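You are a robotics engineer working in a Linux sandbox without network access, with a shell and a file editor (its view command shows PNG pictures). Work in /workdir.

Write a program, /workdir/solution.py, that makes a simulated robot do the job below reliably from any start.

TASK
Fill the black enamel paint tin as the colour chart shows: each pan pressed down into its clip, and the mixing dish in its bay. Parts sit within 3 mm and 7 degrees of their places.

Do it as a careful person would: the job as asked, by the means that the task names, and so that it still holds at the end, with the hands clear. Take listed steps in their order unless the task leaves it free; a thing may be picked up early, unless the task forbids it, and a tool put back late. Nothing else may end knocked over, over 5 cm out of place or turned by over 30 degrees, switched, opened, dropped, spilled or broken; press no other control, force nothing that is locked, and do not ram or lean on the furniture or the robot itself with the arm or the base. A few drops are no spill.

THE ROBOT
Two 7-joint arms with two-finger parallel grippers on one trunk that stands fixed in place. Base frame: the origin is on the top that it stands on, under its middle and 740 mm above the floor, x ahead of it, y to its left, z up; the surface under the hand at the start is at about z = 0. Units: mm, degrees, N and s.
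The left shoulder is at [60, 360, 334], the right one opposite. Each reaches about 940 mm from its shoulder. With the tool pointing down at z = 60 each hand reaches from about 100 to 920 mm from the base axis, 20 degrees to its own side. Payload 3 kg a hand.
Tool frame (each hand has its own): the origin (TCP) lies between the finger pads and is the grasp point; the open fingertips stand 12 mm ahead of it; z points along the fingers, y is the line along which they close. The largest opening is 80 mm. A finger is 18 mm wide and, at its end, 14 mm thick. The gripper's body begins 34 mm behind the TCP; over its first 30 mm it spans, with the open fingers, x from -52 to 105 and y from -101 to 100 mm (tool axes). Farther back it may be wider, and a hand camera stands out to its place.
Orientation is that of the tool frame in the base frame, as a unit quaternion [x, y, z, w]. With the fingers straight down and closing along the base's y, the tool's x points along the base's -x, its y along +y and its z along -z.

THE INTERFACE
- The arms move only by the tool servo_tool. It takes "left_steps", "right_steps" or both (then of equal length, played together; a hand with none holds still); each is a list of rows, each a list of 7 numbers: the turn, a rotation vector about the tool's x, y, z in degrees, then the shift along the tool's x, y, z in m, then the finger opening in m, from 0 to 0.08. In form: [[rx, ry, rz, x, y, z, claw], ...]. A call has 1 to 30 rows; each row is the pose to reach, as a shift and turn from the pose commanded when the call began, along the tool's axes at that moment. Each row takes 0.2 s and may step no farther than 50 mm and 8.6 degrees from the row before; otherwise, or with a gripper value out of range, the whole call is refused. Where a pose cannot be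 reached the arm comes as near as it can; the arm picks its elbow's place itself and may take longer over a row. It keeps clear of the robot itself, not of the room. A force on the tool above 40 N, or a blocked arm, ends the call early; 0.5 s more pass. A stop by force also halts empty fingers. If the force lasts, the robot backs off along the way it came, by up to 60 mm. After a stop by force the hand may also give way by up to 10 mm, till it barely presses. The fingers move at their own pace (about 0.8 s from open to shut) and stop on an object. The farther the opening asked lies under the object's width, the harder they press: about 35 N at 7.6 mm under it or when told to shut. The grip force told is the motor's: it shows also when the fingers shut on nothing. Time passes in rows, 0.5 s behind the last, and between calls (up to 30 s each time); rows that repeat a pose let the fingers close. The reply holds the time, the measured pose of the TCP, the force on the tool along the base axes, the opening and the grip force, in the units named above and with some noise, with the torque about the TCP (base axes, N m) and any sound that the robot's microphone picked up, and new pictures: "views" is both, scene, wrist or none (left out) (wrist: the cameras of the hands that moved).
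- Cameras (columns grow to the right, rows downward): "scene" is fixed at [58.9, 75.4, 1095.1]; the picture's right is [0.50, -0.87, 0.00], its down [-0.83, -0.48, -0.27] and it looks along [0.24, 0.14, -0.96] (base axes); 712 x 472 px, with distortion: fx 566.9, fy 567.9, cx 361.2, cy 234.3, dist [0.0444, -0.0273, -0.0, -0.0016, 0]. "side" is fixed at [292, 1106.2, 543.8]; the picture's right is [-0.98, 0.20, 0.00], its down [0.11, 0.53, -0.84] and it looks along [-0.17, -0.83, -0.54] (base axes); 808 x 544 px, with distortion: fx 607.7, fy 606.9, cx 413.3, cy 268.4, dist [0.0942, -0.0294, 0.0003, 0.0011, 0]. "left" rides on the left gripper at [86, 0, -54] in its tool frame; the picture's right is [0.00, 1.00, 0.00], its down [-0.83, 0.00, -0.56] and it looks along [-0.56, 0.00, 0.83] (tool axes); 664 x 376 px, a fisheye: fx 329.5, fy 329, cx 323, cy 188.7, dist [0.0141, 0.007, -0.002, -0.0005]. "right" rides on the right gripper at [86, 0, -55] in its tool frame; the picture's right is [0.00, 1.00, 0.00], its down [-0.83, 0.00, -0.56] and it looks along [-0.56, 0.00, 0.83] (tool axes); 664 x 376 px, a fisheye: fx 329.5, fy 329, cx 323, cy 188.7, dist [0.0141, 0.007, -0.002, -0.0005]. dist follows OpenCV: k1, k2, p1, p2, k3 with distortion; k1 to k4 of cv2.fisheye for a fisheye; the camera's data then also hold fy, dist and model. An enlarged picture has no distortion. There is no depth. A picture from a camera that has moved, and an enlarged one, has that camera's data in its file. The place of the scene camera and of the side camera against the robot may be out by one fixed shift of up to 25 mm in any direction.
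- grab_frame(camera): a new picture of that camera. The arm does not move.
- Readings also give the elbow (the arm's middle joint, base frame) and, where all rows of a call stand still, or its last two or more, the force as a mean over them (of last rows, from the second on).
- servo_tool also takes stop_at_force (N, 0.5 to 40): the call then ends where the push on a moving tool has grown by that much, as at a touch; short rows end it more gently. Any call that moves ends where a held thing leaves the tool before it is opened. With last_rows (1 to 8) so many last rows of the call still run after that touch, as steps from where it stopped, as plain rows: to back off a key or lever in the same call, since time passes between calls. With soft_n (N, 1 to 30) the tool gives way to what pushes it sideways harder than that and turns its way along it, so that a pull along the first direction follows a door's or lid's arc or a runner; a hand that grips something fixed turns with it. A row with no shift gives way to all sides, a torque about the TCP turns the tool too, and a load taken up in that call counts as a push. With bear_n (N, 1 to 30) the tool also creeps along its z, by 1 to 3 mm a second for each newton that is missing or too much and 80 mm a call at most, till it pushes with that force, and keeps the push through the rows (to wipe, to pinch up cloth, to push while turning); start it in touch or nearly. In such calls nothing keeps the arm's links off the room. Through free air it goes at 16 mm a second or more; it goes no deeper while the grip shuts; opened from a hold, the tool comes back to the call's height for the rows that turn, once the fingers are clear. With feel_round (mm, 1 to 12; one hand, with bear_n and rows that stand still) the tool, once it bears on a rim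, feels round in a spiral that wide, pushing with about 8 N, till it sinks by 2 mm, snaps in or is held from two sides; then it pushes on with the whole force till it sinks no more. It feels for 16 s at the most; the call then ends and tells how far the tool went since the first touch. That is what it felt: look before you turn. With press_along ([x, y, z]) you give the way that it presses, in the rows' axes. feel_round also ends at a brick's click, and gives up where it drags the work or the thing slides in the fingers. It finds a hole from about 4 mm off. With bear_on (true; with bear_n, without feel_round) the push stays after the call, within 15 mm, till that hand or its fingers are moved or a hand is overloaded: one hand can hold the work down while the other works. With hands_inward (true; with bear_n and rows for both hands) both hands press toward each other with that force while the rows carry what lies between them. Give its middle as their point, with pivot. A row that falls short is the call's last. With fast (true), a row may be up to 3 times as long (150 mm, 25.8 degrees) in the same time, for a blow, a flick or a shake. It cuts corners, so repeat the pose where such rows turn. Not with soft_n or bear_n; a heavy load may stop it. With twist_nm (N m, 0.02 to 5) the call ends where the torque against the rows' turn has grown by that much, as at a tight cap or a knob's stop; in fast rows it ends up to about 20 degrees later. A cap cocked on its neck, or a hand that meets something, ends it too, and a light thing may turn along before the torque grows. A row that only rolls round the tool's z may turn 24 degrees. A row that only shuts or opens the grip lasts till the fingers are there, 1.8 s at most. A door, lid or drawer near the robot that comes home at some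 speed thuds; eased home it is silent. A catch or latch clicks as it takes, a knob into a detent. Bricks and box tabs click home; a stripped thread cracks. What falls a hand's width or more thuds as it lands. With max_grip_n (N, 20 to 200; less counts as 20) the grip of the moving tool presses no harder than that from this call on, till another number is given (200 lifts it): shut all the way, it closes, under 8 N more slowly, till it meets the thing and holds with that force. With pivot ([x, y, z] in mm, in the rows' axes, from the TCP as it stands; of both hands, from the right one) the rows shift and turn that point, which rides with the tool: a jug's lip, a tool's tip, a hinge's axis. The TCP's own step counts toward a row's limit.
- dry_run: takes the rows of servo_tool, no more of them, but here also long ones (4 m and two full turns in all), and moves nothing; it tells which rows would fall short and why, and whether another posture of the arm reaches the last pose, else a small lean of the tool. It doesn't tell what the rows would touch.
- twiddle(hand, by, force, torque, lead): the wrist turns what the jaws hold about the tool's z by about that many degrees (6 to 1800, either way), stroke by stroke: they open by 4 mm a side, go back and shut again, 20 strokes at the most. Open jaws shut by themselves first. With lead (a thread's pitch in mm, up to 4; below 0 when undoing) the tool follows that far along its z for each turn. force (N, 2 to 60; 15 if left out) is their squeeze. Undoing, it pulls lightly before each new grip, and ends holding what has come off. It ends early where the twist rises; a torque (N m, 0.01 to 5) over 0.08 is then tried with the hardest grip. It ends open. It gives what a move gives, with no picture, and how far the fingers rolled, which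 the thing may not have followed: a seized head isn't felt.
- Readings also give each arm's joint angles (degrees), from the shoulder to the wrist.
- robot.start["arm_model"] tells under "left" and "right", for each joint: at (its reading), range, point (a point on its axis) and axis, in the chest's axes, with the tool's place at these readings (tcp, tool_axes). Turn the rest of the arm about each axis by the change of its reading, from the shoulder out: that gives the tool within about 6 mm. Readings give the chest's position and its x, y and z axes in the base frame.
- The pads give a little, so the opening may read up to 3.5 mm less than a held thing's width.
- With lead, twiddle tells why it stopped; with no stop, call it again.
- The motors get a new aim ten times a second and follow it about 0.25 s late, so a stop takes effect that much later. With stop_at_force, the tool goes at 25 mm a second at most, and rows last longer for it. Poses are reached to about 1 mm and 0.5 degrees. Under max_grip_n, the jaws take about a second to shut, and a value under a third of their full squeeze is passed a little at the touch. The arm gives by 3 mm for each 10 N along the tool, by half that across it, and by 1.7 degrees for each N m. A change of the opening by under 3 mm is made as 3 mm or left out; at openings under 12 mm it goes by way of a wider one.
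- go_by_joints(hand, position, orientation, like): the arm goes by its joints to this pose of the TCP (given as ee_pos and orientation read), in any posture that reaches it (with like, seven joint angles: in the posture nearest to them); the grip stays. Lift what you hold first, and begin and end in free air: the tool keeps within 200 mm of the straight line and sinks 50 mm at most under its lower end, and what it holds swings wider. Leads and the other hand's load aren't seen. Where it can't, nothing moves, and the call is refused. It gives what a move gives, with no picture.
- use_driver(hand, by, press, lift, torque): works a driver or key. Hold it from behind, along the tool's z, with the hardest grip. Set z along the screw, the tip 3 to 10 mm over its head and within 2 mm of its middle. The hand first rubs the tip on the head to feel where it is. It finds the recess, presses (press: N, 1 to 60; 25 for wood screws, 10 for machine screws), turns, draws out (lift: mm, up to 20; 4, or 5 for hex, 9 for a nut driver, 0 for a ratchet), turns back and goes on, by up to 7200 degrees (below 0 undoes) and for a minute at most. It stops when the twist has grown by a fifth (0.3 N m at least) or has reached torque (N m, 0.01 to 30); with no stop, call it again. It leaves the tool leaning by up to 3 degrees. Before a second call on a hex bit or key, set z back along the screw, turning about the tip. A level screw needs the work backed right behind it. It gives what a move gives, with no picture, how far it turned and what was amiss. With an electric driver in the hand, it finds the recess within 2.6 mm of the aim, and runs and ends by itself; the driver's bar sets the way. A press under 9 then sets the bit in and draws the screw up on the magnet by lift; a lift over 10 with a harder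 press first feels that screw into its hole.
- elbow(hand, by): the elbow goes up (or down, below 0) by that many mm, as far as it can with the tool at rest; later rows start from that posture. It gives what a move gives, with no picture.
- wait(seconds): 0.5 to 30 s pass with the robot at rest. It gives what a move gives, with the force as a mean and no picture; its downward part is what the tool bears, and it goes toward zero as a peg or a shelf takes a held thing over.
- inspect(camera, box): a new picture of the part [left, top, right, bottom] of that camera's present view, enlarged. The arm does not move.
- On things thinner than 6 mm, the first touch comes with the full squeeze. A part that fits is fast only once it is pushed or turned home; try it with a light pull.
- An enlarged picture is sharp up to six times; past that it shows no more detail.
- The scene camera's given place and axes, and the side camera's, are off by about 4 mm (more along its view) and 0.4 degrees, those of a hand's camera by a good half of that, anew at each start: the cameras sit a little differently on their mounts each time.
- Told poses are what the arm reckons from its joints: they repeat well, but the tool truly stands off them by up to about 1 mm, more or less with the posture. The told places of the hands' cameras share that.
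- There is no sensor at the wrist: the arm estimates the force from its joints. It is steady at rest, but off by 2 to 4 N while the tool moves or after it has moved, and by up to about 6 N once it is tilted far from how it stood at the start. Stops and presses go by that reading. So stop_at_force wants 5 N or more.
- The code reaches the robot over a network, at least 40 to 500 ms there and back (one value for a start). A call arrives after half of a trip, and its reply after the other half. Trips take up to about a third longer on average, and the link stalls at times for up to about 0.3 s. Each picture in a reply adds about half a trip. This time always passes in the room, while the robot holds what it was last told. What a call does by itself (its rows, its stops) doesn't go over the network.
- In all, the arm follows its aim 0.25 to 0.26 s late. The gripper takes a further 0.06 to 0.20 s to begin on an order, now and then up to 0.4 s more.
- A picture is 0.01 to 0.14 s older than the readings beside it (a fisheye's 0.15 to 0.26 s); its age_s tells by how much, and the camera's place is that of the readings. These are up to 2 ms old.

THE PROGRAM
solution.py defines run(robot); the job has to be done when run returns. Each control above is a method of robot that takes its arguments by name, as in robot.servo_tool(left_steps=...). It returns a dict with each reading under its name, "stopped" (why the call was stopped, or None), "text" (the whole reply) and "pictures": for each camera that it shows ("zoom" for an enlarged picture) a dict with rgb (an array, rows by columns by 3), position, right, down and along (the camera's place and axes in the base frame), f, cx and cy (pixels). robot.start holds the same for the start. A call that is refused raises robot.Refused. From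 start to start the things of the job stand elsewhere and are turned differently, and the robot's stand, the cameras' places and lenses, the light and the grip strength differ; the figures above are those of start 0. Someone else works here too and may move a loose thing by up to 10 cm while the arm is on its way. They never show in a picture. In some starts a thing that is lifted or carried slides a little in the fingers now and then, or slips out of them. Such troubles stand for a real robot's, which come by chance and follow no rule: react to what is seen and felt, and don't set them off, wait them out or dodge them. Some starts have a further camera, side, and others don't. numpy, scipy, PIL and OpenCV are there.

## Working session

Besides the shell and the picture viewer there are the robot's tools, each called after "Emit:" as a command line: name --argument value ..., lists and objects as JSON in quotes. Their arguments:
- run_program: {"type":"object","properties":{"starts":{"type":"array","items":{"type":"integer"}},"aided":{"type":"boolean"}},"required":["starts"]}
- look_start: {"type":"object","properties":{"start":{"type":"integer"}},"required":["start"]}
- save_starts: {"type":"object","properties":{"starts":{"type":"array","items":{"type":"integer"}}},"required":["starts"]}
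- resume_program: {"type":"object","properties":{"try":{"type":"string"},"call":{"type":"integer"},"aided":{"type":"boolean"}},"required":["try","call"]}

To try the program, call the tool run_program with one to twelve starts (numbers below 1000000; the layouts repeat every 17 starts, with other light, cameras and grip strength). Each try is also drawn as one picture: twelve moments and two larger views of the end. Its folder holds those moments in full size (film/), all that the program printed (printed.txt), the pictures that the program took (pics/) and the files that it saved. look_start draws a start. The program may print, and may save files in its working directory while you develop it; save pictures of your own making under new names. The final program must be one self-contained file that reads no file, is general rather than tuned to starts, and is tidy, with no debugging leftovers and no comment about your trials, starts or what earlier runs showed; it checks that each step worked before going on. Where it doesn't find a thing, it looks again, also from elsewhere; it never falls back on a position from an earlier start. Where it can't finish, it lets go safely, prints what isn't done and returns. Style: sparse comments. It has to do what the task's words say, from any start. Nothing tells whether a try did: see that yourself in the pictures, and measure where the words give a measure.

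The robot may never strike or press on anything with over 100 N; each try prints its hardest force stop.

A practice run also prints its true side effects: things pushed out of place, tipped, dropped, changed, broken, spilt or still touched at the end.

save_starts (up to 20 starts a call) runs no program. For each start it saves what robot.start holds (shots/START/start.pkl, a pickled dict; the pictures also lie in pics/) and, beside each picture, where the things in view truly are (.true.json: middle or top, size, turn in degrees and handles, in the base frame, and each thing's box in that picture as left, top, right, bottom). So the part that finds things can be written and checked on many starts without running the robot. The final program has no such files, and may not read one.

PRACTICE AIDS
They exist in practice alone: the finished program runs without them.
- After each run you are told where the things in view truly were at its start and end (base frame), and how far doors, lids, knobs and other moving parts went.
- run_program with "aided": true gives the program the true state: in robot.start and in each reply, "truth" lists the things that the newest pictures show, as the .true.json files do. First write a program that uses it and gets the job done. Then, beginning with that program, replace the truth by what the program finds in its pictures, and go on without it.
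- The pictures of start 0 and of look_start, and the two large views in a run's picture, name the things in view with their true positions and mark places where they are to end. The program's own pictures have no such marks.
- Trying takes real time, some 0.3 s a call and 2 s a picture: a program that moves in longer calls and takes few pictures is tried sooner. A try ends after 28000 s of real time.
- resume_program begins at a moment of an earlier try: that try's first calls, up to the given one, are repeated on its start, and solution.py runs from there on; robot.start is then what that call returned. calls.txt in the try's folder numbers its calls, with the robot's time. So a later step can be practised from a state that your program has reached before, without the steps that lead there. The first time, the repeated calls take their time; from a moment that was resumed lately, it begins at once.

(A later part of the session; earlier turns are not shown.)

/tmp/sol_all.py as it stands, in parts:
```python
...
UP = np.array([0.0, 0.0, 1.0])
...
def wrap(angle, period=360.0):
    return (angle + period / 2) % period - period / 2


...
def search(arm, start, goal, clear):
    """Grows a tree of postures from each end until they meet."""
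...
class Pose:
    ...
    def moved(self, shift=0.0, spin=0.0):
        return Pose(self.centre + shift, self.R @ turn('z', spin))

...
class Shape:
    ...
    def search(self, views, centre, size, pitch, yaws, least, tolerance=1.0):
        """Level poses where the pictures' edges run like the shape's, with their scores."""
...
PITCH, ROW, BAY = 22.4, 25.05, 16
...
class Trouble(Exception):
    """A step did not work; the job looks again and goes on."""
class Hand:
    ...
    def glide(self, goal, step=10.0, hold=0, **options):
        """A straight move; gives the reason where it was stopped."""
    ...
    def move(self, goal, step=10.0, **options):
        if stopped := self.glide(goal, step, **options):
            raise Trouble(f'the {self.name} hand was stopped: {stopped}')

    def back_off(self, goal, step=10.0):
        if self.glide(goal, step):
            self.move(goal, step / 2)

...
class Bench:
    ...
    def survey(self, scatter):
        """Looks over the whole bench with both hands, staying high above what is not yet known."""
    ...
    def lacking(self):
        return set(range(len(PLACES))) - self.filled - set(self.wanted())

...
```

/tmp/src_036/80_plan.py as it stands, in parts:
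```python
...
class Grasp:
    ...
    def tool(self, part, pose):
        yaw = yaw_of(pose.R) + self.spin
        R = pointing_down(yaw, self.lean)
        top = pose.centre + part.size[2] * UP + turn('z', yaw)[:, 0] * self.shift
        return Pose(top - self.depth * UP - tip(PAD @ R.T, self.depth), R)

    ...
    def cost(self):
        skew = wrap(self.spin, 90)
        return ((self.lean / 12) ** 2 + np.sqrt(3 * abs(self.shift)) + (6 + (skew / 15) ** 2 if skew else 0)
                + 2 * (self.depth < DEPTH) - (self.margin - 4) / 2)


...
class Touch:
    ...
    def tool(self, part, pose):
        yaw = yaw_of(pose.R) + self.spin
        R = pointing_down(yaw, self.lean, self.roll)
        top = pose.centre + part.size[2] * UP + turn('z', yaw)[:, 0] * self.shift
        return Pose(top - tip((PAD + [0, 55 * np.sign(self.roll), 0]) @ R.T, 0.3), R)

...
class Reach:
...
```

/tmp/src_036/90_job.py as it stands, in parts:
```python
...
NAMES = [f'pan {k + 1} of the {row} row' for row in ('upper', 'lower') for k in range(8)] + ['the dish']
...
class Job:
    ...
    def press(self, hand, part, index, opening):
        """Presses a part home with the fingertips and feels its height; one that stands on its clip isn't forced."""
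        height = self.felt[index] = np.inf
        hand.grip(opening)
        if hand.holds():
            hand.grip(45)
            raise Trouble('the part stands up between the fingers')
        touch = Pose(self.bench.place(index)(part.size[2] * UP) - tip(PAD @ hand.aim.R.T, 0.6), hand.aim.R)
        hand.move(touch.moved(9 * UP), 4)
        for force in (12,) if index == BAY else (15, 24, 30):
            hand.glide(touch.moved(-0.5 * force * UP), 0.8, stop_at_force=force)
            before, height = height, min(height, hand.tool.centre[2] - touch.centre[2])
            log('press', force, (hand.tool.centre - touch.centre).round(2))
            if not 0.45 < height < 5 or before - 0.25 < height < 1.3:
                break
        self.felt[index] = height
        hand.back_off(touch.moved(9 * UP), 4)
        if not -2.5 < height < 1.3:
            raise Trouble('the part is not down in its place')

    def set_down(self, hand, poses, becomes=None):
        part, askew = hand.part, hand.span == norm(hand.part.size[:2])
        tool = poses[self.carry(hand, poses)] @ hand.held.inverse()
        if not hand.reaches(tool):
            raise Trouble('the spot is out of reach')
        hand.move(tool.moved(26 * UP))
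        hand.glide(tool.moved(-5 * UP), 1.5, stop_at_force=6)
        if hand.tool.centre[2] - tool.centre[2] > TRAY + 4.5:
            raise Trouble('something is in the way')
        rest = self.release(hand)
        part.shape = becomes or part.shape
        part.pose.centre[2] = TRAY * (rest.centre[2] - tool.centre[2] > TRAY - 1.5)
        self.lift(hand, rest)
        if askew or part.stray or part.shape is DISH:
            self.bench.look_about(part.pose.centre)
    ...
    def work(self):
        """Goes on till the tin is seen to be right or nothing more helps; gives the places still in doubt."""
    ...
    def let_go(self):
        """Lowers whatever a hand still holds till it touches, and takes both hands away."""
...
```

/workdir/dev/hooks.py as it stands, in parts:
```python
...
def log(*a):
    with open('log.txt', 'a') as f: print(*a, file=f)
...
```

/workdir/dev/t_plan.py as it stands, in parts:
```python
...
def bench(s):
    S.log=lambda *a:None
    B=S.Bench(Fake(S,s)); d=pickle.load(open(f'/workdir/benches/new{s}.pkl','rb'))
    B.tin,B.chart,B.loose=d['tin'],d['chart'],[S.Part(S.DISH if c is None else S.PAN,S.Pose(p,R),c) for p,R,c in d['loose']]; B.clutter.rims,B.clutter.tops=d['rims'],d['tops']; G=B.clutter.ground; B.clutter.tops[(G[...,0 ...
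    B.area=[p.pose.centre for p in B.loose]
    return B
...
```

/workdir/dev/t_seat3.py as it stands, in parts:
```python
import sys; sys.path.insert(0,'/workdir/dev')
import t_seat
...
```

```bash
cd /workdir && python3 - <<'E'
import sys; sys.path.insert(0,'/workdir/dev'); from ed import *
sub('90_job.py','''        self.felt[index] = height
        hand.back_off(touch.moved(9 * UP), 4)
        if not -2.5 < height < 1.3:
            raise Trouble('the part is not down in its place')
''','''        hand.back_off(touch.moved(9 * UP), 4)
        # A pan that leans on a divider is nearly down in its middle, but not at its edge.
        for edge in (touch.moved(side * self.bench.tin.R[:, 0]) for side in (-7, 7)):
            if index != BAY and 0.2 < height < 1.3:
                height = max(height, self.feel(hand, edge) - 0.5)
        self.felt[index] = height
        if not -2.5 < height < 1.3:
            raise Trouble('the part is not down in its place')

    def feel(self, hand, touch):
        """How far above a pose the fingertips meet something."""
        hand.move(touch.moved(9 * UP), 4)
        hand.glide(touch.moved(-2 * UP), 1, stop_at_force=6)
        height = hand.tool.centre[2] - touch.centre[2]
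        log('feel', round(height, 2))
        hand.back_off(touch.moved(9 * UP), 4)
        return height
''')
sub('80_plan.py','''        skew = wrap(self.spin, 90)
        return ((self.lean / 12) ** 2 + np.sqrt''','''        skew, lean = wrap(self.spin, 90), max(self.lean / 12, -self.lean / 7)
        return (lean ** 2 + np.sqrt''')
E
cat > dev/main_tilt.py <<'E'


def run(robot):
    job = Job(robot); B = job.bench; B.survey(0); P = job.planner
    rng = np.random.default_rng(int(abs(B.tin.centre[0]) * 1000) + 3)
    first = int(rng.choice([0, 2, 8, 10])); chosen = list(range(first, first + 6))
    for i in range(17):
        if i not in chosen: job.tries[i] = 10
    leans = {i: int(rng.choice([-20, -20, -10, 10, 20, 30, 45])) for i in chosen}
    spoiled, now, plain_lower, plain_insert, plain_direct = set(), [None], job.lower, job.insert, P.direct
    def direct(hand, part, index, options, shifts=(0,), pose=None):
        if index not in spoiled and pose is None:
            if (k := plain_direct(hand, part, index, (leans[index],))) and k[0].cost < 35:
                return [Reach(r.cost - 15, r.choice, r.posture) for r in k]
        return plain_direct(hand, part, index, options, shifts, pose)
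    def insert(hand, index):
        now[0] = index; plain_insert(hand, index)
    def lower(hand, tool, forces):
        if now[0] in spoiled: return plain_lower(hand, tool, forces)
        spoiled.add(now[0]); off = rng.choice([-1, 1]) * rng.uniform(2.2, 3.4); log('SPOIL', now[0], round(off, 1))
        height = plain_lower(hand, tool.moved(B.tin.R[:, 0] * off), forces)
        return min(height, 3) if height < 5.2 else height
    job.lower, job.insert, P.direct = lower, insert, direct
    job.rethink = lambda attempt: B.lacking() and B.search(B.tin([[-60, 30, 0], [60, 30, 0], [0, 120, 0]]), max(0.95 - 0.08 * attempt, 0.8))
    try:
        print('chosen', chosen, 'doubt', job.work(), 'missing', [NAMES[i] for i in chosen if i not in B.filled])
    finally:
        job.let_go()
E
dev/build.sh dev/main_tilt.py
```

```text
built
```

Emit:
run_program --starts '[5,1,4,7,8,10,13,15]'

```text
start 5: the program ran to its end; ended at 454 s after 294 calls; force stops 0; side effects: none; picture: runs/037_start5/film.png
truly, at the start (base frame, mm): black enamel paint tin middle [307.0, 157.0, 11.0], turned -85.0 degrees; lemon watercolour pan middle [460.0, 550.0, 6.0], turned 39.0 degrees; orange watercolour pan middle [169.0, 29.0, 6.0], turned 165.0 degrees; scarlet watercolour pan middle [25.0, -151.0, 6.0], turned -169.0 degrees; rose watercolour pan middle [404.0, 591.0, 6.0], turned 164.0 degrees; violet watercolour pan middle [297.0, -129.0, 12.0], turned 177.0 degrees; cobalt watercolour pan middle [288.0, -29.0, 12.0], turned 144.0 degrees; sky watercolour pan middle [221.0, -271.0, 6.0], turned -91.0 degrees; teal watercolour pan middle [180.0, 543.0, 6.0], turned -143.0 degrees; lime watercolour pan middle [435.0, 368.0, 6.0], turned 114.0 degrees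; forest watercolour pan middle [467.0, -22.0, 6.0], turned 158.0 degrees; ochre watercolour pan middle [447.0, 425.0, 6.0], turned 40.0 degrees; sienna watercolour pan middle [329.0, 353.0, 12.0], turned 160.0 degrees; maroon watercolour pan middle [475.0, -232.0, 6.0], turned -44.0 degrees; grey watercolour pan middle [185.0, 314.0, 6.0], turned 167.0 degrees; black watercolour pan middle [177.0, -226.0, 6.0], turned -78.0 degrees
truly, at the end (base frame, mm): black enamel paint tin middle [307.0, 157.0, 11.0], turned -85.0 degrees; lemon watercolour pan middle [460.0, 550.0, 6.0], turned 39.0 degrees; orange watercolour pan middle [169.0, 29.0, 6.0], turned 165.0 degrees; scarlet watercolour pan middle [25.0, -151.0, 6.0], turned -169.0 degrees; rose watercolour pan middle [404.0, 591.0, 6.0], turned 164.0 degrees; violet watercolour pan middle [297.0, -129.0, 12.0], turned 177.0 degrees; cobalt watercolour pan middle [288.0, -29.0, 12.0], turned 144.0 degrees; sky watercolour pan middle [221.0, -271.0, 6.0], turned -91.0 degrees; teal watercolour pan middle [180.0, 543.0, 6.0], turned -143.0 degrees; lime watercolour pan middle [272.0, 263.0, 14.0], turned -85.0 degrees; forest watercolour pan middle [274.0, 241.0, 14.0], turned -85.0 degrees; ochre watercolour pan middle [276.0, 217.0, 14.0], turned -85.0 degrees; sienna watercolour pan middle [278.0, 195.0, 14.0], turned 95.0 degrees; maroon watercolour pan middle [280.0, 173.0, 14.0], turned 95.0 degrees; grey watercolour pan middle [117.0, 271.0, 6.0], turned 169.0 degrees; black watercolour pan middle [177.0, -226.0, 6.0], turned -78.0 degrees
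A step failed (the part is not down in its place); looking again.
A step failed (there is no room for the fingers); looking again.
chosen [8, 9, 10, 11, 12, 13] doubt set() missing ['pan 6 of the lower row']

start 1: the program ran to its end; ended at 1813 s after 1020 calls; force stops 0; side effects: none; picture: runs/037_start1/film.png
truly, at the start (base frame, mm): black enamel paint tin middle [310.0, 163.0, 11.0], turned -87.0 degrees; lemon watercolour pan middle [239.0, 487.0, 12.0], turned 144.0 degrees; orange watercolour pan middle [325.0, 447.0, 6.0], turned -82.0 degrees; scarlet watercolour pan middle [324.0, -33.0, 12.0], turned 146.0 degrees; rose watercolour pan middle [387.0, 419.0, 6.0], turned 94.0 degrees; violet watercolour pan middle [338.0, -261.0, 6.0], turned -116.0 degrees; cobalt watercolour pan middle [260.0, -268.0, 6.0], turned 32.0 degrees; sky watercolour pan middle [538.0, -36.0, 6.0], turned -130.0 degrees; teal watercolour pan middle [359.0, 569.0, 6.0], turned -137.0 degrees; lime watercolour pan middle [177.0, 396.0, 12.0], turned -26.0 degrees; forest watercolour pan middle [232.0, -128.0, 12.0], turned 17.0 degrees; ochre watercolour pan middle [236.0, 435.0, 12.0], turned -61.0 degrees; sienna watercolour pan middle [335.0, 403.0, 6.0], turned 79.0 degrees; maroon watercolour pan middle [122.0, 54.0, 6.0], turned -56.0 degrees; grey watercolour pan middle [196.0, 240.0, 6.0], turned -109.0 degrees; black watercolour pan middle [158.0, -205.0, 6.0], turned -12.0 degrees
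truly, at the end (base frame, mm): black enamel paint tin middle [310.0, 162.0, 11.0], turned -87.0 degrees; lemon watercolour pan middle [239.0, 487.0, 12.0], turned 144.0 degrees; orange watercolour pan middle [325.0, 447.0, 6.0], turned -82.0 degrees; scarlet watercolour pan middle [324.0, -33.0, 12.0], turned 146.0 degrees; rose watercolour pan middle [387.0, 419.0, 6.0], turned 94.0 degrees; violet watercolour pan middle [338.0, -261.0, 6.0], turned -116.0 degrees; cobalt watercolour pan middle [260.0, -268.0, 6.0], turned 32.0 degrees; sky watercolour pan middle [538.0, -36.0, 6.0], turned -130.0 degrees; teal watercolour pan middle [359.0, 569.0, 6.0], turned -137.0 degrees; lime watercolour pan middle [279.0, 267.0, 16.0], turned -87.0 degrees; forest watercolour pan middle [280.0, 246.0, 14.0], turned -87.0 degrees; ochre watercolour pan middle [281.0, 224.0, 14.0], turned 93.0 degrees; sienna watercolour pan middle [282.0, 201.0, 14.0], turned -87.0 degrees; maroon watercolour pan middle [284.0, 179.0, 14.0], turned 93.0 degrees; grey watercolour pan middle [285.0, 156.0, 14.0], turned -87.0 degrees; black watercolour pan middle [158.0, -205.0, 6.0], turned -12.0 degrees
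A step failed (the part is not down in its place); looking again.
A step failed (the fingers did not close on the part); looking again.
A step failed (the part was lost); looking again.
A step failed (the part does not go in); looking again.
A step failed (there is no room for the fingers); looking again.
A step failed (the part is not down in its place); looking again.
A step failed (the fingers did not close on the part); looking again.
A step failed (the right hand was stopped: stopped in row 7 (right hand): the force on the tool changed by as much as was asked; the commanded pose now lies on the row's line, as far along as the tool got); looking again.
A step failed (the fingers did not close on the part); looking again.
A step failed (the part was lost); looking again.
A step failed (the fingers did not close on the part); looking again.
A step failed (the fingers did not close on the part); looking again.
A step failed (the part is not down in its place); looking again.
A step failed (the fingers did not close on the part); looking again.
A step failed (the right hand was stopped: stopped in row 3 (right hand): the held thing left the tool; the commanded pose is now the measured one); looking again.
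A step failed (the part is not down in its place); looking again.
chosen [8, 9, 10, 11, 12, 13] doubt set() missing []

start 4: the program ran to its end; ended at 1124 s after 649 calls; force stops 0; side effects: none; picture: runs/037_start4/film.png
truly, at the start (base frame, mm): black enamel paint tin middle [363.0, 17.0, 11.0], turned 7.0 degrees; lemon watercolour pan middle [477.0, 325.0, 6.0], turned 1.0 degrees; orange watercolour pan middle [110.0, 222.0, 6.0], turned -52.0 degrees; scarlet watercolour pan middle [310.0, -278.0, 12.0], turned 83.0 degrees; rose watercolour pan middle [397.0, 467.0, 6.0], turned 24.0 degrees; violet watercolour pan middle [369.0, -392.0, 6.0], turned 174.0 degrees; cobalt watercolour pan middle [243.0, -180.0, 12.0], turned -93.0 degrees; sky watercolour pan middle [469.0, -130.0, 6.0], turned -107.0 degrees; teal watercolour pan middle [317.0, 238.0, 12.0], turned -179.0 degrees; lime watercolour pan middle [264.0, 344.0, 12.0], turned -45.0 degrees; forest watercolour pan middle [178.0, -153.0, 6.0], turned 6.0 degrees; ochre watercolour pan middle [423.0, 312.0, 6.0], turned -150.0 degrees; sienna watercolour pan middle [410.0, 387.0, 6.0], turned -40.0 degrees; maroon watercolour pan middle [319.0, -229.0, 12.0], turned 17.0 degrees; grey watercolour pan middle [250.0, 492.0, 6.0], turned 81.0 degrees; black watercolour pan middle [147.0, 145.0, 6.0], turned -111.0 degrees
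truly, at the end (base frame, mm): black enamel paint tin middle [363.0, 18.0, 11.0], turned 6.0 degrees; lemon watercolour pan middle [477.0, 325.0, 6.0], turned 1.0 degrees; orange watercolour pan middle [110.0, 222.0, 6.0], turned -52.0 degrees; scarlet watercolour pan middle [297.0, 36.0, 14.0], turned 6.0 degrees; rose watercolour pan middle [320.0, 39.0, 14.0], turned -174.0 degrees; violet watercolour pan middle [342.0, 41.0, 14.0], turned 6.0 degrees; cobalt watercolour pan middle [365.0, 44.0, 14.0], turned -174.0 degrees; sky watercolour pan middle [386.0, 46.0, 14.0], turned 6.0 degrees; teal watercolour pan middle [408.0, 49.0, 14.0], turned -174.0 degrees; lime watercolour pan middle [265.0, 344.0, 12.0], turned -45.0 degrees; forest watercolour pan middle [178.0, -153.0, 6.0], turned 6.0 degrees; ochre watercolour pan middle [423.0, 312.0, 6.0], turned -150.0 degrees; sienna watercolour pan middle [410.0, 387.0, 6.0], turned -40.0 degrees; maroon watercolour pan middle [319.0, -229.0, 12.0], turned 17.0 degrees; grey watercolour pan middle [250.0, 492.0, 6.0], turned 81.0 degrees; black watercolour pan middle [147.0, 145.0, 6.0], turned -111.0 degrees
A step failed (the part is not down in its place); looking again.
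A step failed (the part is not down in its place); looking again.
A step failed (the fingers did not close on the part); looking again.
A step failed (the fingers did not close on the part); looking again.
A step failed (the part is not down in its place); looking again.
A step failed (the part is not down in its place); looking again.
A step failed (the part is not down in its place); looking again.
chosen [2, 3, 4, 5, 6, 7] doubt set() missing []

start 7: the program ran to its end; ended at 1864 s after 1144 calls; force stops 0; side effects: none; picture: runs/037_start7/film.png
truly, at the start (base frame, mm): black enamel paint tin middle [214.0, -2.0, 11.0], turned 9.0 degrees; lemon watercolour pan middle [368.0, 274.0, 6.0], turned 128.0 degrees; orange watercolour pan middle [240.0, 410.0, 12.0], turned -83.0 degrees; scarlet watercolour pan middle [436.0, -52.0, 6.0], turned 173.0 degrees; rose watercolour pan middle [296.0, 286.0, 12.0], turned -118.0 degrees; violet watercolour pan middle [425.0, 10.0, 6.0], turned -39.0 degrees; cobalt watercolour pan middle [269.0, -127.0, 12.0], turned 122.0 degrees; sky watercolour pan middle [46.0, -152.0, 6.0], turned 24.0 degrees; teal watercolour pan middle [368.0, 375.0, 6.0], turned 72.0 degrees; lime watercolour pan middle [354.0, 199.0, 6.0], turned 86.0 degrees; forest watercolour pan middle [400.0, -334.0, 6.0], turned -7.0 degrees; ochre watercolour pan middle [390.0, 87.0, 6.0], turned 145.0 degrees; sienna watercolour pan middle [383.0, 148.0, 6.0], turned 90.0 degrees; maroon watercolour pan middle [172.0, -119.0, 6.0], turned -91.0 degrees; grey watercolour pan middle [296.0, 382.0, 12.0], turned -159.0 degrees; black watercolour pan middle [381.0, -184.0, 12.0], turned -113.0 degrees
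truly, at the end (base frame, mm): black enamel paint tin middle [211.0, -4.0, 11.0], turned 9.0 degrees; lemon watercolour pan middle [368.0, 274.0, 6.0], turned 128.0 degrees; orange watercolour pan middle [240.0, 410.0, 12.0], turned -83.0 degrees; scarlet watercolour pan middle [436.0, -52.0, 6.0], turned 173.0 degrees; rose watercolour pan middle [296.0, 286.0, 12.0], turned -118.0 degrees; violet watercolour pan middle [425.0, 10.0, 6.0], turned -39.0 degrees; cobalt watercolour pan middle [269.0, -127.0, 12.0], turned 122.0 degrees; sky watercolour pan middle [46.0, -152.0, 6.0], turned 24.0 degrees; teal watercolour pan middle [368.0, 375.0, 6.0], turned 72.0 degrees; lime watercolour pan middle [354.0, 199.0, 6.0], turned 86.0 degrees; forest watercolour pan middle [400.0, -334.0, 6.0], turned -7.0 degrees; ochre watercolour pan middle [153.0, -39.0, 14.0], turned -171.0 degrees; sienna watercolour pan middle [175.0, -35.0, 14.0], turned -171.0 degrees; maroon watercolour pan middle [197.0, -32.0, 14.0], turned -171.0 degrees; grey watercolour pan middle [219.0, -28.0, 14.0], turned 9.0 degrees; black watercolour pan middle [241.0, -25.0, 18.0], turned -171.0 degrees
A step failed (the part is not down in its place); looking again.
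A step failed (the fingers did not close on the part); looking again.
A step failed (the fingers did not close on the part); looking again.
A step failed (the part is not down in its place); looking again.
A step failed (the left hand was stopped: stopped in row 7 (left hand): the force on the tool changed by as much as was asked; the commanded pose now lies on the row's line, as far along as the tool got); looking again.
A step failed (the fingers did not close on the part); looking again.
A step failed (the right hand was stopped: stopped in row 6 (right hand): the force on the tool changed by as much as was asked; the commanded pose now lies on the row's line, as far along as the tool got); looking again.
A step failed (the right hand was stopped: stopped in row 8 (right hand): the force on the tool changed by as much as was asked; the commanded pose now lies on the row's line, as far along as the tool got); looking again.
A step failed (the fingers did not close on the part); looking again.
A step failed (the part is not down in its place); looking again.
A step failed (the part is not down in its place); looking again.
A step failed (the fingers did not close on the part); looking again.
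A step failed (the fingers did not close on the part); looking again.
A step failed (the fingers did not close on the part); looking again.
A step failed (the part is not down in its place); looking again.
A step failed (the right hand was stopped: stopped in row 4 (right hand): the force on the tool changed by as much as was asked; the commanded pose now lies on the row's line, as far along as the tool got); looking again.
A step failed (the left hand was stopped: stopped in row 4 (left hand): the force on the tool changed by as much as was asked; the commanded pose now lies on the row's line, as far along as the tool got); looking again.
A step failed (the part is not down in its place); looking again.
A step failed (the fingers did not close on the part); looking again.
chosen [10, 11, 12, 13, 14, 15] doubt set() missing ['pan 3 of the lower row', 'pan 7 of the lower row', 'pan 8 of the lower row']

start 8: the program ran to its end; ended at 1861 s after 1104 calls; force stops 0; side effects: none; picture: runs/037_start8/film.png
truly, at the start (base frame, mm): black enamel paint tin middle [270.0, 160.0, 11.0], turned -90.0 degrees; lemon watercolour pan middle [307.0, 476.0, 12.0], turned 116.0 degrees; orange watercolour pan middle [406.0, 407.0, 6.0], turned -41.0 degrees; scarlet watercolour pan middle [273.0, -153.0, 12.0], turned 125.0 degrees; rose watercolour pan middle [180.0, 508.0, 6.0], turned -121.0 degrees; violet watercolour pan middle [428.0, -256.0, 6.0], turned -67.0 degrees; cobalt watercolour pan middle [168.0, -232.0, 6.0], turned 180.0 degrees; sky watercolour pan middle [116.0, 0.0, 6.0], turned 132.0 degrees; teal watercolour pan middle [378.0, 461.0, 6.0], turned -166.0 degrees; lime watercolour pan middle [380.0, 552.0, 6.0], turned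 11.0 degrees; forest watercolour pan middle [375.0, -108.0, 12.0], turned -167.0 degrees; ochre watercolour pan middle [74.0, 212.0, 6.0], turned -126.0 degrees; sienna watercolour pan middle [254.0, 576.0, 6.0], turned 26.0 degrees; maroon watercolour pan middle [136.0, 88.0, 6.0], turned 179.0 degrees; grey watercolour pan middle [405.0, 332.0, 6.0], turned -144.0 degrees; black watercolour pan middle [306.0, -94.0, 12.0], turned -41.0 degrees
truly, at the end (base frame, mm): black enamel paint tin middle [273.0, 168.0, 11.0], turned -90.0 degrees; lemon watercolour pan middle [307.0, 476.0, 12.0], turned 116.0 degrees; orange watercolour pan middle [406.0, 407.0, 6.0], turned -41.0 degrees; scarlet watercolour pan middle [298.0, 232.0, 17.0], turned 90.0 degrees; rose watercolour pan middle [298.0, 208.0, 14.0], turned -90.0 degrees; violet watercolour pan middle [281.0, 390.0, 12.0], turned 0.0 degrees; cobalt watercolour pan middle [298.0, 164.0, 14.0], turned 90.0 degrees; sky watercolour pan middle [298.0, 141.0, 14.0], turned -90.0 degrees; teal watercolour pan middle [298.0, 119.0, 14.0], turned 90.0 degrees; lime watercolour pan middle [380.0, 552.0, 6.0], turned 11.0 degrees; forest watercolour pan middle [375.0, -108.0, 12.0], turned -167.0 degrees; ochre watercolour pan middle [74.0, 212.0, 6.0], turned -126.0 degrees; sienna watercolour pan middle [254.0, 576.0, 6.0], turned 26.0 degrees; maroon watercolour pan middle [136.0, 88.0, 6.0], turned 179.0 degrees; grey watercolour pan middle [405.0, 332.0, 6.0], turned -144.0 degrees; black watercolour pan middle [306.0, -94.0, 12.0], turned -41.0 degrees
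A step failed (the left arm was stopped: stopped (left hand): the held thing left the tool; the commanded pose is now the measured one); looking again.
A step failed (the part is not down in its place); looking again.
A step failed (the part is not down in its place); looking again.
A step failed (the fingers did not close on the part); looking again.
A step failed (the part is not down in its place); looking again.
A step failed (the left hand was stopped: stopped in row 5 (left hand): the force on the tool changed by as much as was asked; the commanded pose now lies on the row's line, as far along as the tool got); looking again.
A step failed (the right hand was stopped: stopped in row 7 (right hand): the force on the tool changed by as much as was asked; the commanded pose now lies on the row's line, as far along as the tool got); looking again.
A step failed (the fingers did not close on the part); looking again.
A step failed (the left hand was stopped: stopped in row 8 (left hand): the force on the tool changed by as much as was asked; the commanded pose now lies on the row's line, as far along as the tool got); looking again.
A step failed (the fingers did not close on the part); looking again.
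A step failed (the fingers did not close on the part); looking again.
A step failed (the part is not down in its place); looking again.
A step failed (the part is not where it was); looking again.
A step failed (the part is not down in its place); looking again.
A step failed (the fingers did not close on the part); looking again.
A step failed (the fingers did not close on the part); looking again.
A step failed (the right arm was stopped: stopped (right hand): the held thing left the tool; the commanded pose is now the measured one); looking again.
chosen [2, 3, 4, 5, 6, 7] doubt set() missing ['pan 5 of the upper row']

start 10: the program ran to its end; ended at 1290 s after 820 calls; force stops 0; side effects: none; picture: runs/037_start10/film.png
truly, at the start (base frame, mm): black enamel paint tin middle [296.0, 261.0, 11.0], turned -94.0 degrees; lemon watercolour pan middle [447.0, 469.0, 6.0], turned 104.0 degrees; orange watercolour pan middle [437.0, 591.0, 6.0], turned 45.0 degrees; scarlet watercolour pan middle [497.0, 94.0, 6.0], turned -66.0 degrees; rose watercolour pan middle [186.0, 605.0, 6.0], turned 114.0 degrees; violet watercolour pan middle [305.0, -187.0, 6.0], turned 157.0 degrees; cobalt watercolour pan middle [196.0, -145.0, 6.0], turned -36.0 degrees; sky watercolour pan middle [184.0, 205.0, 6.0], turned -21.0 degrees; teal watercolour pan middle [313.0, 550.0, 12.0], turned -118.0 degrees; lime watercolour pan middle [248.0, 570.0, 12.0], turned 8.0 degrees; forest watercolour pan middle [90.0, -41.0, 6.0], turned 35.0 degrees; ochre watercolour pan middle [294.0, 475.0, 12.0], turned 83.0 degrees; sienna watercolour pan middle [360.0, 571.0, 6.0], turned -1.0 degrees; maroon watercolour pan middle [462.0, -70.0, 6.0], turned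 158.0 degrees; grey watercolour pan middle [284.0, 675.0, 6.0], turned 83.0 degrees; black watercolour pan middle [257.0, -127.0, 6.0], turned -159.0 degrees
truly, at the end (base frame, mm): black enamel paint tin middle [297.0, 253.0, 11.0], turned -94.0 degrees; lemon watercolour pan middle [329.0, 360.0, 14.0], turned -94.0 degrees; orange watercolour pan middle [327.0, 334.0, 19.0], turned 86.0 degrees; scarlet watercolour pan middle [326.0, 314.0, 14.0], turned 86.0 degrees; rose watercolour pan middle [325.0, 292.0, 14.0], turned -94.0 degrees; violet watercolour pan middle [323.0, 270.0, 14.0], turned -94.0 degrees; cobalt watercolour pan middle [321.0, 246.0, 16.0], turned 86.0 degrees; sky watercolour pan middle [184.0, 205.0, 6.0], turned -21.0 degrees; teal watercolour pan middle [313.0, 550.0, 12.0], turned -118.0 degrees; lime watercolour pan middle [248.0, 570.0, 12.0], turned 8.0 degrees; forest watercolour pan middle [90.0, -41.0, 6.0], turned 35.0 degrees; ochre watercolour pan middle [294.0, 475.0, 12.0], turned 83.0 degrees; sienna watercolour pan middle [360.0, 571.0, 6.0], turned -1.0 degrees; maroon watercolour pan middle [462.0, -70.0, 6.0], turned 158.0 degrees; grey watercolour pan middle [284.0, 675.0, 6.0], turned 83.0 degrees; black watercolour pan middle [257.0, -127.0, 6.0], turned -159.0 degrees
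A step failed (the part is not down in its place); looking again.
A step failed (the fingers did not close on the part); looking again.
A step failed (the fingers did not close on the part); looking again.
A step failed (the part was lost); looking again.
A step failed (something lies in the place); looking again.
A step failed (the part is not down in its place); looking again.
A step failed (the part is not down in its place); looking again.
A step failed (the fingers did not close on the part); looking again.
A step failed (the fingers did not close on the part); looking again.
A step failed (the part is not down in its place); looking again.
A step failed (the fingers did not close on the part); looking again.
A step failed (the fingers did not close on the part); looking again.
A step failed (the fingers did not close on the part); looking again.
chosen [0, 1, 2, 3, 4, 5] doubt set() missing ['pan 2 of the upper row', 'pan 6 of the upper row']

start 13: the program ran to its end; ended at 1898 s after 1108 calls; force stops 0; side effects: none; picture: runs/037_start13/film.png
truly, at the start (base frame, mm): black enamel paint tin middle [280.0, 147.0, 11.0], turned -90.0 degrees; lemon watercolour pan middle [372.0, 324.0, 6.0], turned -160.0 degrees; orange watercolour pan middle [384.0, 468.0, 6.0], turned 99.0 degrees; scarlet watercolour pan middle [91.0, -122.0, 6.0], turned -175.0 degrees; rose watercolour pan middle [244.0, 410.0, 12.0], turned -31.0 degrees; violet watercolour pan middle [389.0, -266.0, 6.0], turned 125.0 degrees; cobalt watercolour pan middle [303.0, -108.0, 12.0], turned 72.0 degrees; sky watercolour pan middle [179.0, -264.0, 6.0], turned 170.0 degrees; teal watercolour pan middle [260.0, 573.0, 6.0], turned -101.0 degrees;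 lime watercolour pan middle [435.0, 373.0, 6.0], turned 171.0 degrees; forest watercolour pan middle [256.0, -25.0, 12.0], turned -8.0 degrees; ochre watercolour pan middle [331.0, 549.0, 6.0], turned 9.0 degrees; sienna watercolour pan middle [107.0, 214.0, 6.0], turned 99.0 degrees; maroon watercolour pan middle [247.0, -133.0, 12.0], turned 0.0 degrees; grey watercolour pan middle [255.0, 351.0, 12.0], turned -64.0 degrees; black watercolour pan middle [73.0, -178.0, 6.0], turned -148.0 degrees
truly, at the end (base frame, mm): black enamel paint tin middle [283.0, 166.0, 11.0], turned -90.0 degrees; lemon watercolour pan middle [372.0, 324.0, 6.0], turned -160.0 degrees; orange watercolour pan middle [384.0, 468.0, 6.0], turned 99.0 degrees; scarlet watercolour pan middle [308.0, 230.0, 14.0], turned 90.0 degrees; rose watercolour pan middle [308.0, 207.0, 14.0], turned -90.0 degrees; violet watercolour pan middle [308.0, 186.0, 14.0], turned 90.0 degrees; cobalt watercolour pan middle [308.0, 162.0, 14.0], turned -90.0 degrees; sky watercolour pan middle [308.0, 140.0, 14.0], turned 90.0 degrees; teal watercolour pan middle [308.0, 117.0, 14.0], turned -90.0 degrees; lime watercolour pan middle [435.0, 373.0, 6.0], turned 171.0 degrees; forest watercolour pan middle [256.0, -25.0, 12.0], turned -8.0 degrees; ochre watercolour pan middle [331.0, 549.0, 6.0], turned 9.0 degrees; sienna watercolour pan middle [107.0, 214.0, 6.0], turned 99.0 degrees; maroon watercolour pan middle [247.0, -133.0, 12.0], turned 0.0 degrees; grey watercolour pan middle [255.0, 351.0, 12.0], turned -64.0 degrees; black watercolour pan middle [73.0, -178.0, 6.0], turned -148.0 degrees
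A step failed (the part is not down in its place); looking again.
A step failed (the fingers did not close on the part); looking again.
A step failed (the part was lost); looking again.
A step failed (the fingers did not close on the part); looking again.
A step failed (the right hand was stopped: stopped in row 7 (right hand): the force on the tool changed by as much as was asked; the commanded pose now lies on the row's line, as far along as the tool got); looking again.
A step failed (the part was lost); looking again.
A step failed (the right hand was stopped: stopped in row 7 (right hand): the force on the tool changed by as much as was asked; the commanded pose now lies on the row's line, as far along as the tool got); looking again.
A step failed (the part was lost); looking again.
A step failed (the part is not down in its place); looking again.
A step failed (the right hand was stopped: stopped in row 5 (right hand): the force on the tool changed by as much as was asked; the commanded pose now lies on the row's line, as far along as the tool got); looking again.
A step failed (the right hand was stopped: stopped in row 7 (right hand): the force on the tool changed by as much as was asked; the commanded pose now lies on the row's line, as far along as the tool got); looking again.
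A step failed (the part is not down in its place); looking again.
A step failed (the fingers did not close on the part); looking again.
A step failed (the fingers did not close on the part); looking again.
A step failed (there is no room for the fingers); looking again.
A step failed (the tin is not where it was); looking again.
A step failed (the left hand was stopped: stopped in row 6 (left hand): the force on the tool changed by as much as was asked; the commanded pose now lies on the row's line, as far along as the tool got); looking again.
A step failed (the left hand was stopped: stopped in row 5 (left hand): the force on the tool changed by as much as was asked; the commanded pose now lies on the row's line, as far along as the tool got); looking again.
A step failed (the part is not where it was); looking again.
A step failed (there is no room for the fingers); looking again.
chosen [2, 3, 4, 5, 6, 7] doubt set() missing []

start 15: the program ran to its end; ended at 918 s after 554 calls; force stops 0; side effects: none; picture: runs/037_start15/film.png
truly, at the start (base frame, mm): black enamel paint tin middle [359.0, 200.0, 11.0], turned 164.0 degrees; lemon watercolour pan middle [122.0, 250.0, 6.0], turned -140.0 degrees; orange watercolour pan middle [150.0, 202.0, 6.0], turned -109.0 degrees; scarlet watercolour pan middle [261.0, -283.0, 6.0], turned 116.0 degrees; rose watercolour pan middle [287.0, 571.0, 6.0], turned 35.0 degrees; violet watercolour pan middle [383.0, -216.0, 6.0], turned 82.0 degrees; cobalt watercolour pan middle [484.0, -45.0, 6.0], turned 164.0 degrees; sky watercolour pan middle [361.0, -266.0, 6.0], turned 20.0 degrees; teal watercolour pan middle [142.0, 108.0, 6.0], turned -39.0 degrees; lime watercolour pan middle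 [467.0, 388.0, 6.0], turned 144.0 degrees; forest watercolour pan middle [148.0, -26.0, 6.0], turned -144.0 degrees; ochre watercolour pan middle [145.0, 541.0, 6.0], turned -90.0 degrees; sienna watercolour pan middle [81.0, 576.0, 6.0], turned -152.0 degrees; maroon watercolour pan middle [237.0, 8.0, 6.0], turned -93.0 degrees; grey watercolour pan middle [449.0, 488.0, 6.0], turned -103.0 degrees; black watercolour pan middle [83.0, -153.0, 6.0], turned -145.0 degrees
truly, at the end (base frame, mm): black enamel paint tin middle [359.0, 201.0, 11.0], turned 164.0 degrees; lemon watercolour pan middle [122.0, 250.0, 6.0], turned -140.0 degrees; orange watercolour pan middle [150.0, 202.0, 6.0], turned -109.0 degrees; scarlet watercolour pan middle [261.0, -283.0, 6.0], turned 116.0 degrees; rose watercolour pan middle [287.0, 571.0, 6.0], turned 35.0 degrees; violet watercolour pan middle [383.0, -216.0, 6.0], turned 82.0 degrees; cobalt watercolour pan middle [484.0, -45.0, 6.0], turned 164.0 degrees; sky watercolour pan middle [361.0, -266.0, 6.0], turned 20.0 degrees; teal watercolour pan middle [142.0, 108.0, 6.0], turned -39.0 degrees; lime watercolour pan middle [467.0, 388.0, 6.0], turned 144.0 degrees; forest watercolour pan middle [148.0, -26.0, 6.0], turned -144.0 degrees; ochre watercolour pan middle [427.0, 207.0, 14.0], turned 164.0 degrees; sienna watercolour pan middle [406.0, 213.0, 14.0], turned -16.0 degrees; maroon watercolour pan middle [384.0, 220.0, 14.0], turned 164.0 degrees; grey watercolour pan middle [363.0, 226.0, 14.0], turned 164.0 degrees; black watercolour pan middle [341.0, 233.0, 14.0], turned 164.0 degrees
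A step failed (the part is not down in its place); looking again.
A step failed (the part is not down in its place); looking again.
A step failed (the part is not where it was); looking again.
A step failed (the part is not down in its place); looking again.
A step failed (the part is not down in its place); looking again.
A step failed (the fingers did not close on the part); looking again.
A step failed (the hand did not get to the part); looking again.
chosen [10, 11, 12, 13, 14, 15] doubt set() missing []
```

```bash
cd /workdir && cat > dev/brief.py <<'E'
import sys,re
for r in sys.argv[1:]:
    print('\n---',r,end='')
    L=open(f'/workdir/runs/{r}/log.txt').read().split('\n'); ws=[]
    for n,l in enumerate(L):
        z=lambda: l.split('[')[1].split(']')[0].split()[2]
        if l.startswith('    ') and ' w ' in l: ws.append(l.split(' w ')[1].split()[0])
        if l.startswith('== '):
            m=re.search(r'spin=(\S+), lean=(?:np.int64\()?(-?\d+).*depth=([\d.]+)',l); v=re.findall(r'\[([^\]]*)\]',l)
            print(f'\n{n}',*l.split()[1:3],'/'.join(m.groups()) if m else '','z'+v[0].split()[2] if v and 'stage' in l else '',end=' ')
        elif l.startswith('SPOIL'): print('SP',l.split()[2],end=' ')
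        elif l.startswith('seat'): print('s'+z(),end=' ')
        elif l.startswith('press'): print('p'+z(),end=' ')
        elif l.startswith('feel'): print('f'+l.split()[1],end=' ')
        elif l.startswith('TROUBLE'): print('!'+('close w'+ws[-2] if 'did not close' in l else 'notdown' if 'not down' in l else 'touch' if 'as much' in l else ' '.join(l.split()[-3:])),end=' ')
E
python3 dev/brief.py 037_start{1,4,8,10,15,5}
```

```text
--- 037_start1
70 direct 9 180/-20/5.2  SP -3.2 s4.46 s4.06 s3.76 p1.96 p2.06 p1.96 !notdown 
136 stage None 90/10/5.2 z9.2 !close w5.6 
167 stage None 270/-10/5.2 z6.3 !part was lost 
247 direct 11 0/45/5.2  SP 3.4 s5.21 !not go in 
319 direct 10 180/45/5.2  !for the fingers 
336 direct 11 180/0/5.2  s-0.1 p0.2 f0.1 f0.2 
373 direct 13 180/30/5.2  SP -2.2 s4.33 s3.43 s0.63 p1.93 p1.83 p1.93 !notdown 
432 stage None 270/0/3.0 z10. !close w12.4 
462 stage None 90/0/5.2 z7.1 !touch 
491 stage None 270/0/5.2 z17. !close w4.7 
523 stage None 90/20/5.2 z6.3 !part was lost 
644 stage None 270/10/3.0 z6.3 !close w6.2 
675 stage None 270/0/5.2 z7.6 !close w5.3 
709 slide 8   
729 direct 8 180/40/5.2  SP 3.0 s4.17 s1.27 s0.37 p0.77 p-0.33 
770 stage 10 270/40/5.2 z6. 
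795 direct 10 180/45/5.2  SP 2.9 s4.01 s3.41 s1.11 p1.21 p1.21 f-0.69 f3.41 !notdown 
865 stage None 270/0/5.2 z10.4 !close w5.3 
895 stage None 180/0/5.2 z10. 
930 stage None 270/20/3.0 z10. !the measured one 
973 stage None 0/0/5.2 z10.1 
1013 roll right 180/-5/9  
1042 direct 9 0/0/5.2  s-0.2 p0.2 f4.7 !notdown 
1094 stage None 180/40/5.2 z10. 
1118 direct 9 180/40/5.2  s0.67 p-0.03 
1147 direct 13 180/30/5.2  s0.33 p0.13 
1176 direct 10 0/-10/5.2  s0.27 p0.12 
1210 stage 12 90/0/5.2 z0. 
1230 direct 12 180/0/5.2  SP -2.7 s3.7 s2.6 s-0.5 p0.2 f0.4 f0.2 
--- 037_start4
70 direct 2 180/-10/5.2  SP -2.7 s-0.28 p-0.08 
102 direct 5 0/20/5.2  SP -2.2 s4.56 s3.66 s0.16 p1.26 p1.26 f3.06 !notdown 
161 stage None 90/0/3.0 z9.5 
185 direct 5 0/10/5.2  s2.72 s0.02 p0.32 f0.12 f0.12 
224 direct 7 0/30/5.2  SP -2.7 s4.63 p1.83 p1.83 p1.83 !notdown 
275 stage None 270/0/5.2 z6.8 !close w6.4 
307 stage None 90/0/3.0 z10.4 !close w13.2 
337 direct 6 180/45/5.2  SP 2.7 s3.81 s3.41 s0.81 p1.11 p0.91 f-0.99 f3.31 !notdown 
406 stage None 0/0/5.2 z11.1 
431 direct 6 180/0/5.2  s0.15 p0. 
460 direct 3 180/20/5.2  SP 3.3 s4.26 s4.26 s3.96 p1.06 p1.16 f-0.84 f3.56 !notdown 
529 stage None 180/0/5.2 z11.2 
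554 direct 3 0/0/5.2  s0.3 p0. 
583 stage 4 90/-20/5.2 z-0. 
606 direct 4 180/-20/5.2  SP 3.4 s4.56 s4.26 s3.86 p1.86 p1.86 p2.06 !notdown 
663 stage None 0/10/5.2 z6.4 
687 direct 4 0/10/5.2  s1.62 s-0.48 p0.02 
745 stage None 180/0/5.2 z6.6 
769 direct 7 0/0/5.2  s0.3 p0. 
--- 037_start8
70 direct 2 180/10/5.2  !the measured one 
116 roll left 180/-5/9  
140 direct 2 0/10/5.2  SP -3.0 s4.72 p2.62 p2.62 p2.62 !notdown 
203 stage None 90/0/3.0 z10. 
230 direct 2 180/10/5.2  s1.42 s-0.48 p-0.08 
265 direct 4 0/20/5.2  SP 3.2 s4.86 p1.56 p2.06 p2.06 !notdown 
322 stage None 90/0/5.2 z6.3 !close w3.7 
349 direct 5 0/20/5.2  SP -2.3 s4.36 s4.26 s3.46 p1.76 p1.76 p1.76 !notdown 
410 stage None 270/20/3.0 z10. !touch 
437 stage None 90/0/3.0 z9.5 !touch 
466 stage None 270/0/5.2 z6.7 !close w4.0 
495 stage None 270/20/5.2 z10.2 !touch 
520 stage None 90/0/3.0 z10. !close w11.7 
549 stage None 270/20/5.2 z11. !close w11.7 
575 direct 7 0/-20/5.2  SP 2.7 s4.66 p2.16 p3.06 p2.66 !notdown 
635 stage None 180/20/5.2 z10.8 
662 direct 6 180/30/5.2  !where it was 
675 direct 6 0/10/5.2  SP 2.7 s4.22 s3.72 s2.62 p1.12 p0.92 f0.42 f0.12 
718 slide 3   
735 direct 3 0/40/5.2  SP 3.3 s4.97 p1.37 p0.97 p0.97 f-1.73 f3.17 !notdown 
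800 stage None 270/0/3.0 z6.5 !close w5.5 
831 stage None 90/0/3.0 z6.3 !close w5.9 
860 stage None 180/0/5.2 z10.2 
883 direct 7 180/10/5.2  s-0.08 p0.02 
969 stage None 0/0/5.2 z10.3 !the measured one 
1035 stage None 0/0/5.2 z14.4 
1089 stage None 90/-10/5.2 z0. 
1132 roll right 180/-25/6.5  
1178 stage None 0/-10/5.2 z0.6 
1232 roll right 180/-5/9  
1259 direct 3 0/-10/5.2  s-0.08 p0.02 
1305 stage None 180/20/5.2 z10.1 
1332 direct 5 180/0/5.2  s0.1 p0.2 f-0.1 f0.2 
--- 037_start10
70 direct 1 0/10/5.2  SP -3.3 s4.97 p1.62 p1.82 p1.82 !notdown 
125 stage None 270/10/3.0 z10. !close w10.8 
157 stage None 90/-10/5.2 z7.4 !close w4.4 
190 stage None 270/30/5.2 z6.3 !part was lost 
234 direct 2 180/45/5.2  SP -2.7 s9.21 !in the place 
287 direct 4 0/45/5.2  SP -2.6 s3.21 s2.91 s-0.09 p1.71 p1.51 p1.71 !notdown 
348 stage None 90/0/3.0 z10. 
375 direct 4 0/0/5.2  s1.7 s-0.1 p0. 
409 direct 5 180/10/5.2  SP -2.4 s4.62 p3.42 p1.92 p1.72 !notdown 
467 stage None 90/0/3.0 z6.3 !close w4.6 
503 stage None 90/20/3.0 z6.3 !close w6.2 
537 direct 2 180/40/5.2  s-0.28 p0.07 
568 stage 0 270/10/5.2 z0. 
587 direct 0 180/30/5.2  SP 3.2 s3.83 s1.63 s-0.37 p1.93 p1.83 p1.83 !notdown 
643 stage None 0/0/5.2 z10. 
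670 direct 0 0/0/5.2  s2. s1.5 s-0.6 p0.1 
706 stage 3 270/30/5.2 z0. 
729 direct 3 180/-20/5.2  SP -2.4 s0.16 p0.06 
820 stage None 90/10/3.0 z8.2 !close w5.2 
898 stage None 270/10/3.0 z6.3 !close w4.0 
925 stage None 90/0/3.0 z6.3 !close w4.0 
--- 037_start15
70 direct 11 0/-10/5.2  SP 3.4 s5.07 p2.32 p2.32 p2.32 !notdown 
127 stage None 270/0/3.0 z10. 
152 direct 11 0/0/5.2  s2.9 s-0.1 p0.3 f0.4 f0.2 
191 direct 12 0/20/5.2  SP -2.6 s4.26 s4.26 s4.16 p1.16 p1.66 f0.16 f0.06 
235 direct 15 0/30/5.2  SP -3.2 s4.53 s4.43 s4.43 p2.03 p1.33 p0.53 f2.63 !notdown 
296 stage None 90/0/5.2 z11.8 
318 direct 15 0/0/5.2  !where it was 
330 direct 13 0/45/5.2  SP 3.4 s4.11 s1.31 s0.51 p1.51 p1.31 p1.31 !notdown 
390 stage None 0/0/5.2 z10. 
414 direct 13 0/0/5.2  s3.1 s0.3 p0.4 f0.2 f0.4 
453 direct 14 180/-20/5.2  SP -3.1 s4.26 s3.96 s3.96 p1.66 p1.96 p1.96 !notdown 
512 stage None 90/0/5.2 z9.5 !close w3.9 
543 stage None 0/0/5.2 z10.1 
565 direct 14 180/0/5.2  s2.9 s0.1 p0.2 f0.2 f0.2 
604 direct 10 0/30/5.2  SP 3.3 s4.33 s3.53 s0.43 p0.03 
642 direct 15 180/20/5.2  !to the part 
659 direct 15 0/20/5.2  s-0.04 p0.06 
--- 037_start5
70 direct 8 0/45/5.2  SP -2.9 s4.11 s1.21 s0.81 p2.01 p2.01 p2.11 !notdown 
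135 stage None 0/-10/5.2 z7.2 
160 direct 8 180/10/5.2  s0.12 p0.02 
190 direct 9 180/-20/5.2  SP -3.0 s3.16 s0.06 p0.06 
225 direct 11 0/-20/5.2  SP 2.2 s-0.24 p-0.04 
257 direct 12 0/30/5.2  SP 2.5 s4.33 s4.23 s0.03 p0.23 f0.03 f0.03 
303 direct 10 180/-20/5.2  SP 2.3 s2.96 s0.16 p-0.04 
341 direct 13 0/-20/5.2  !for the fingers 
```

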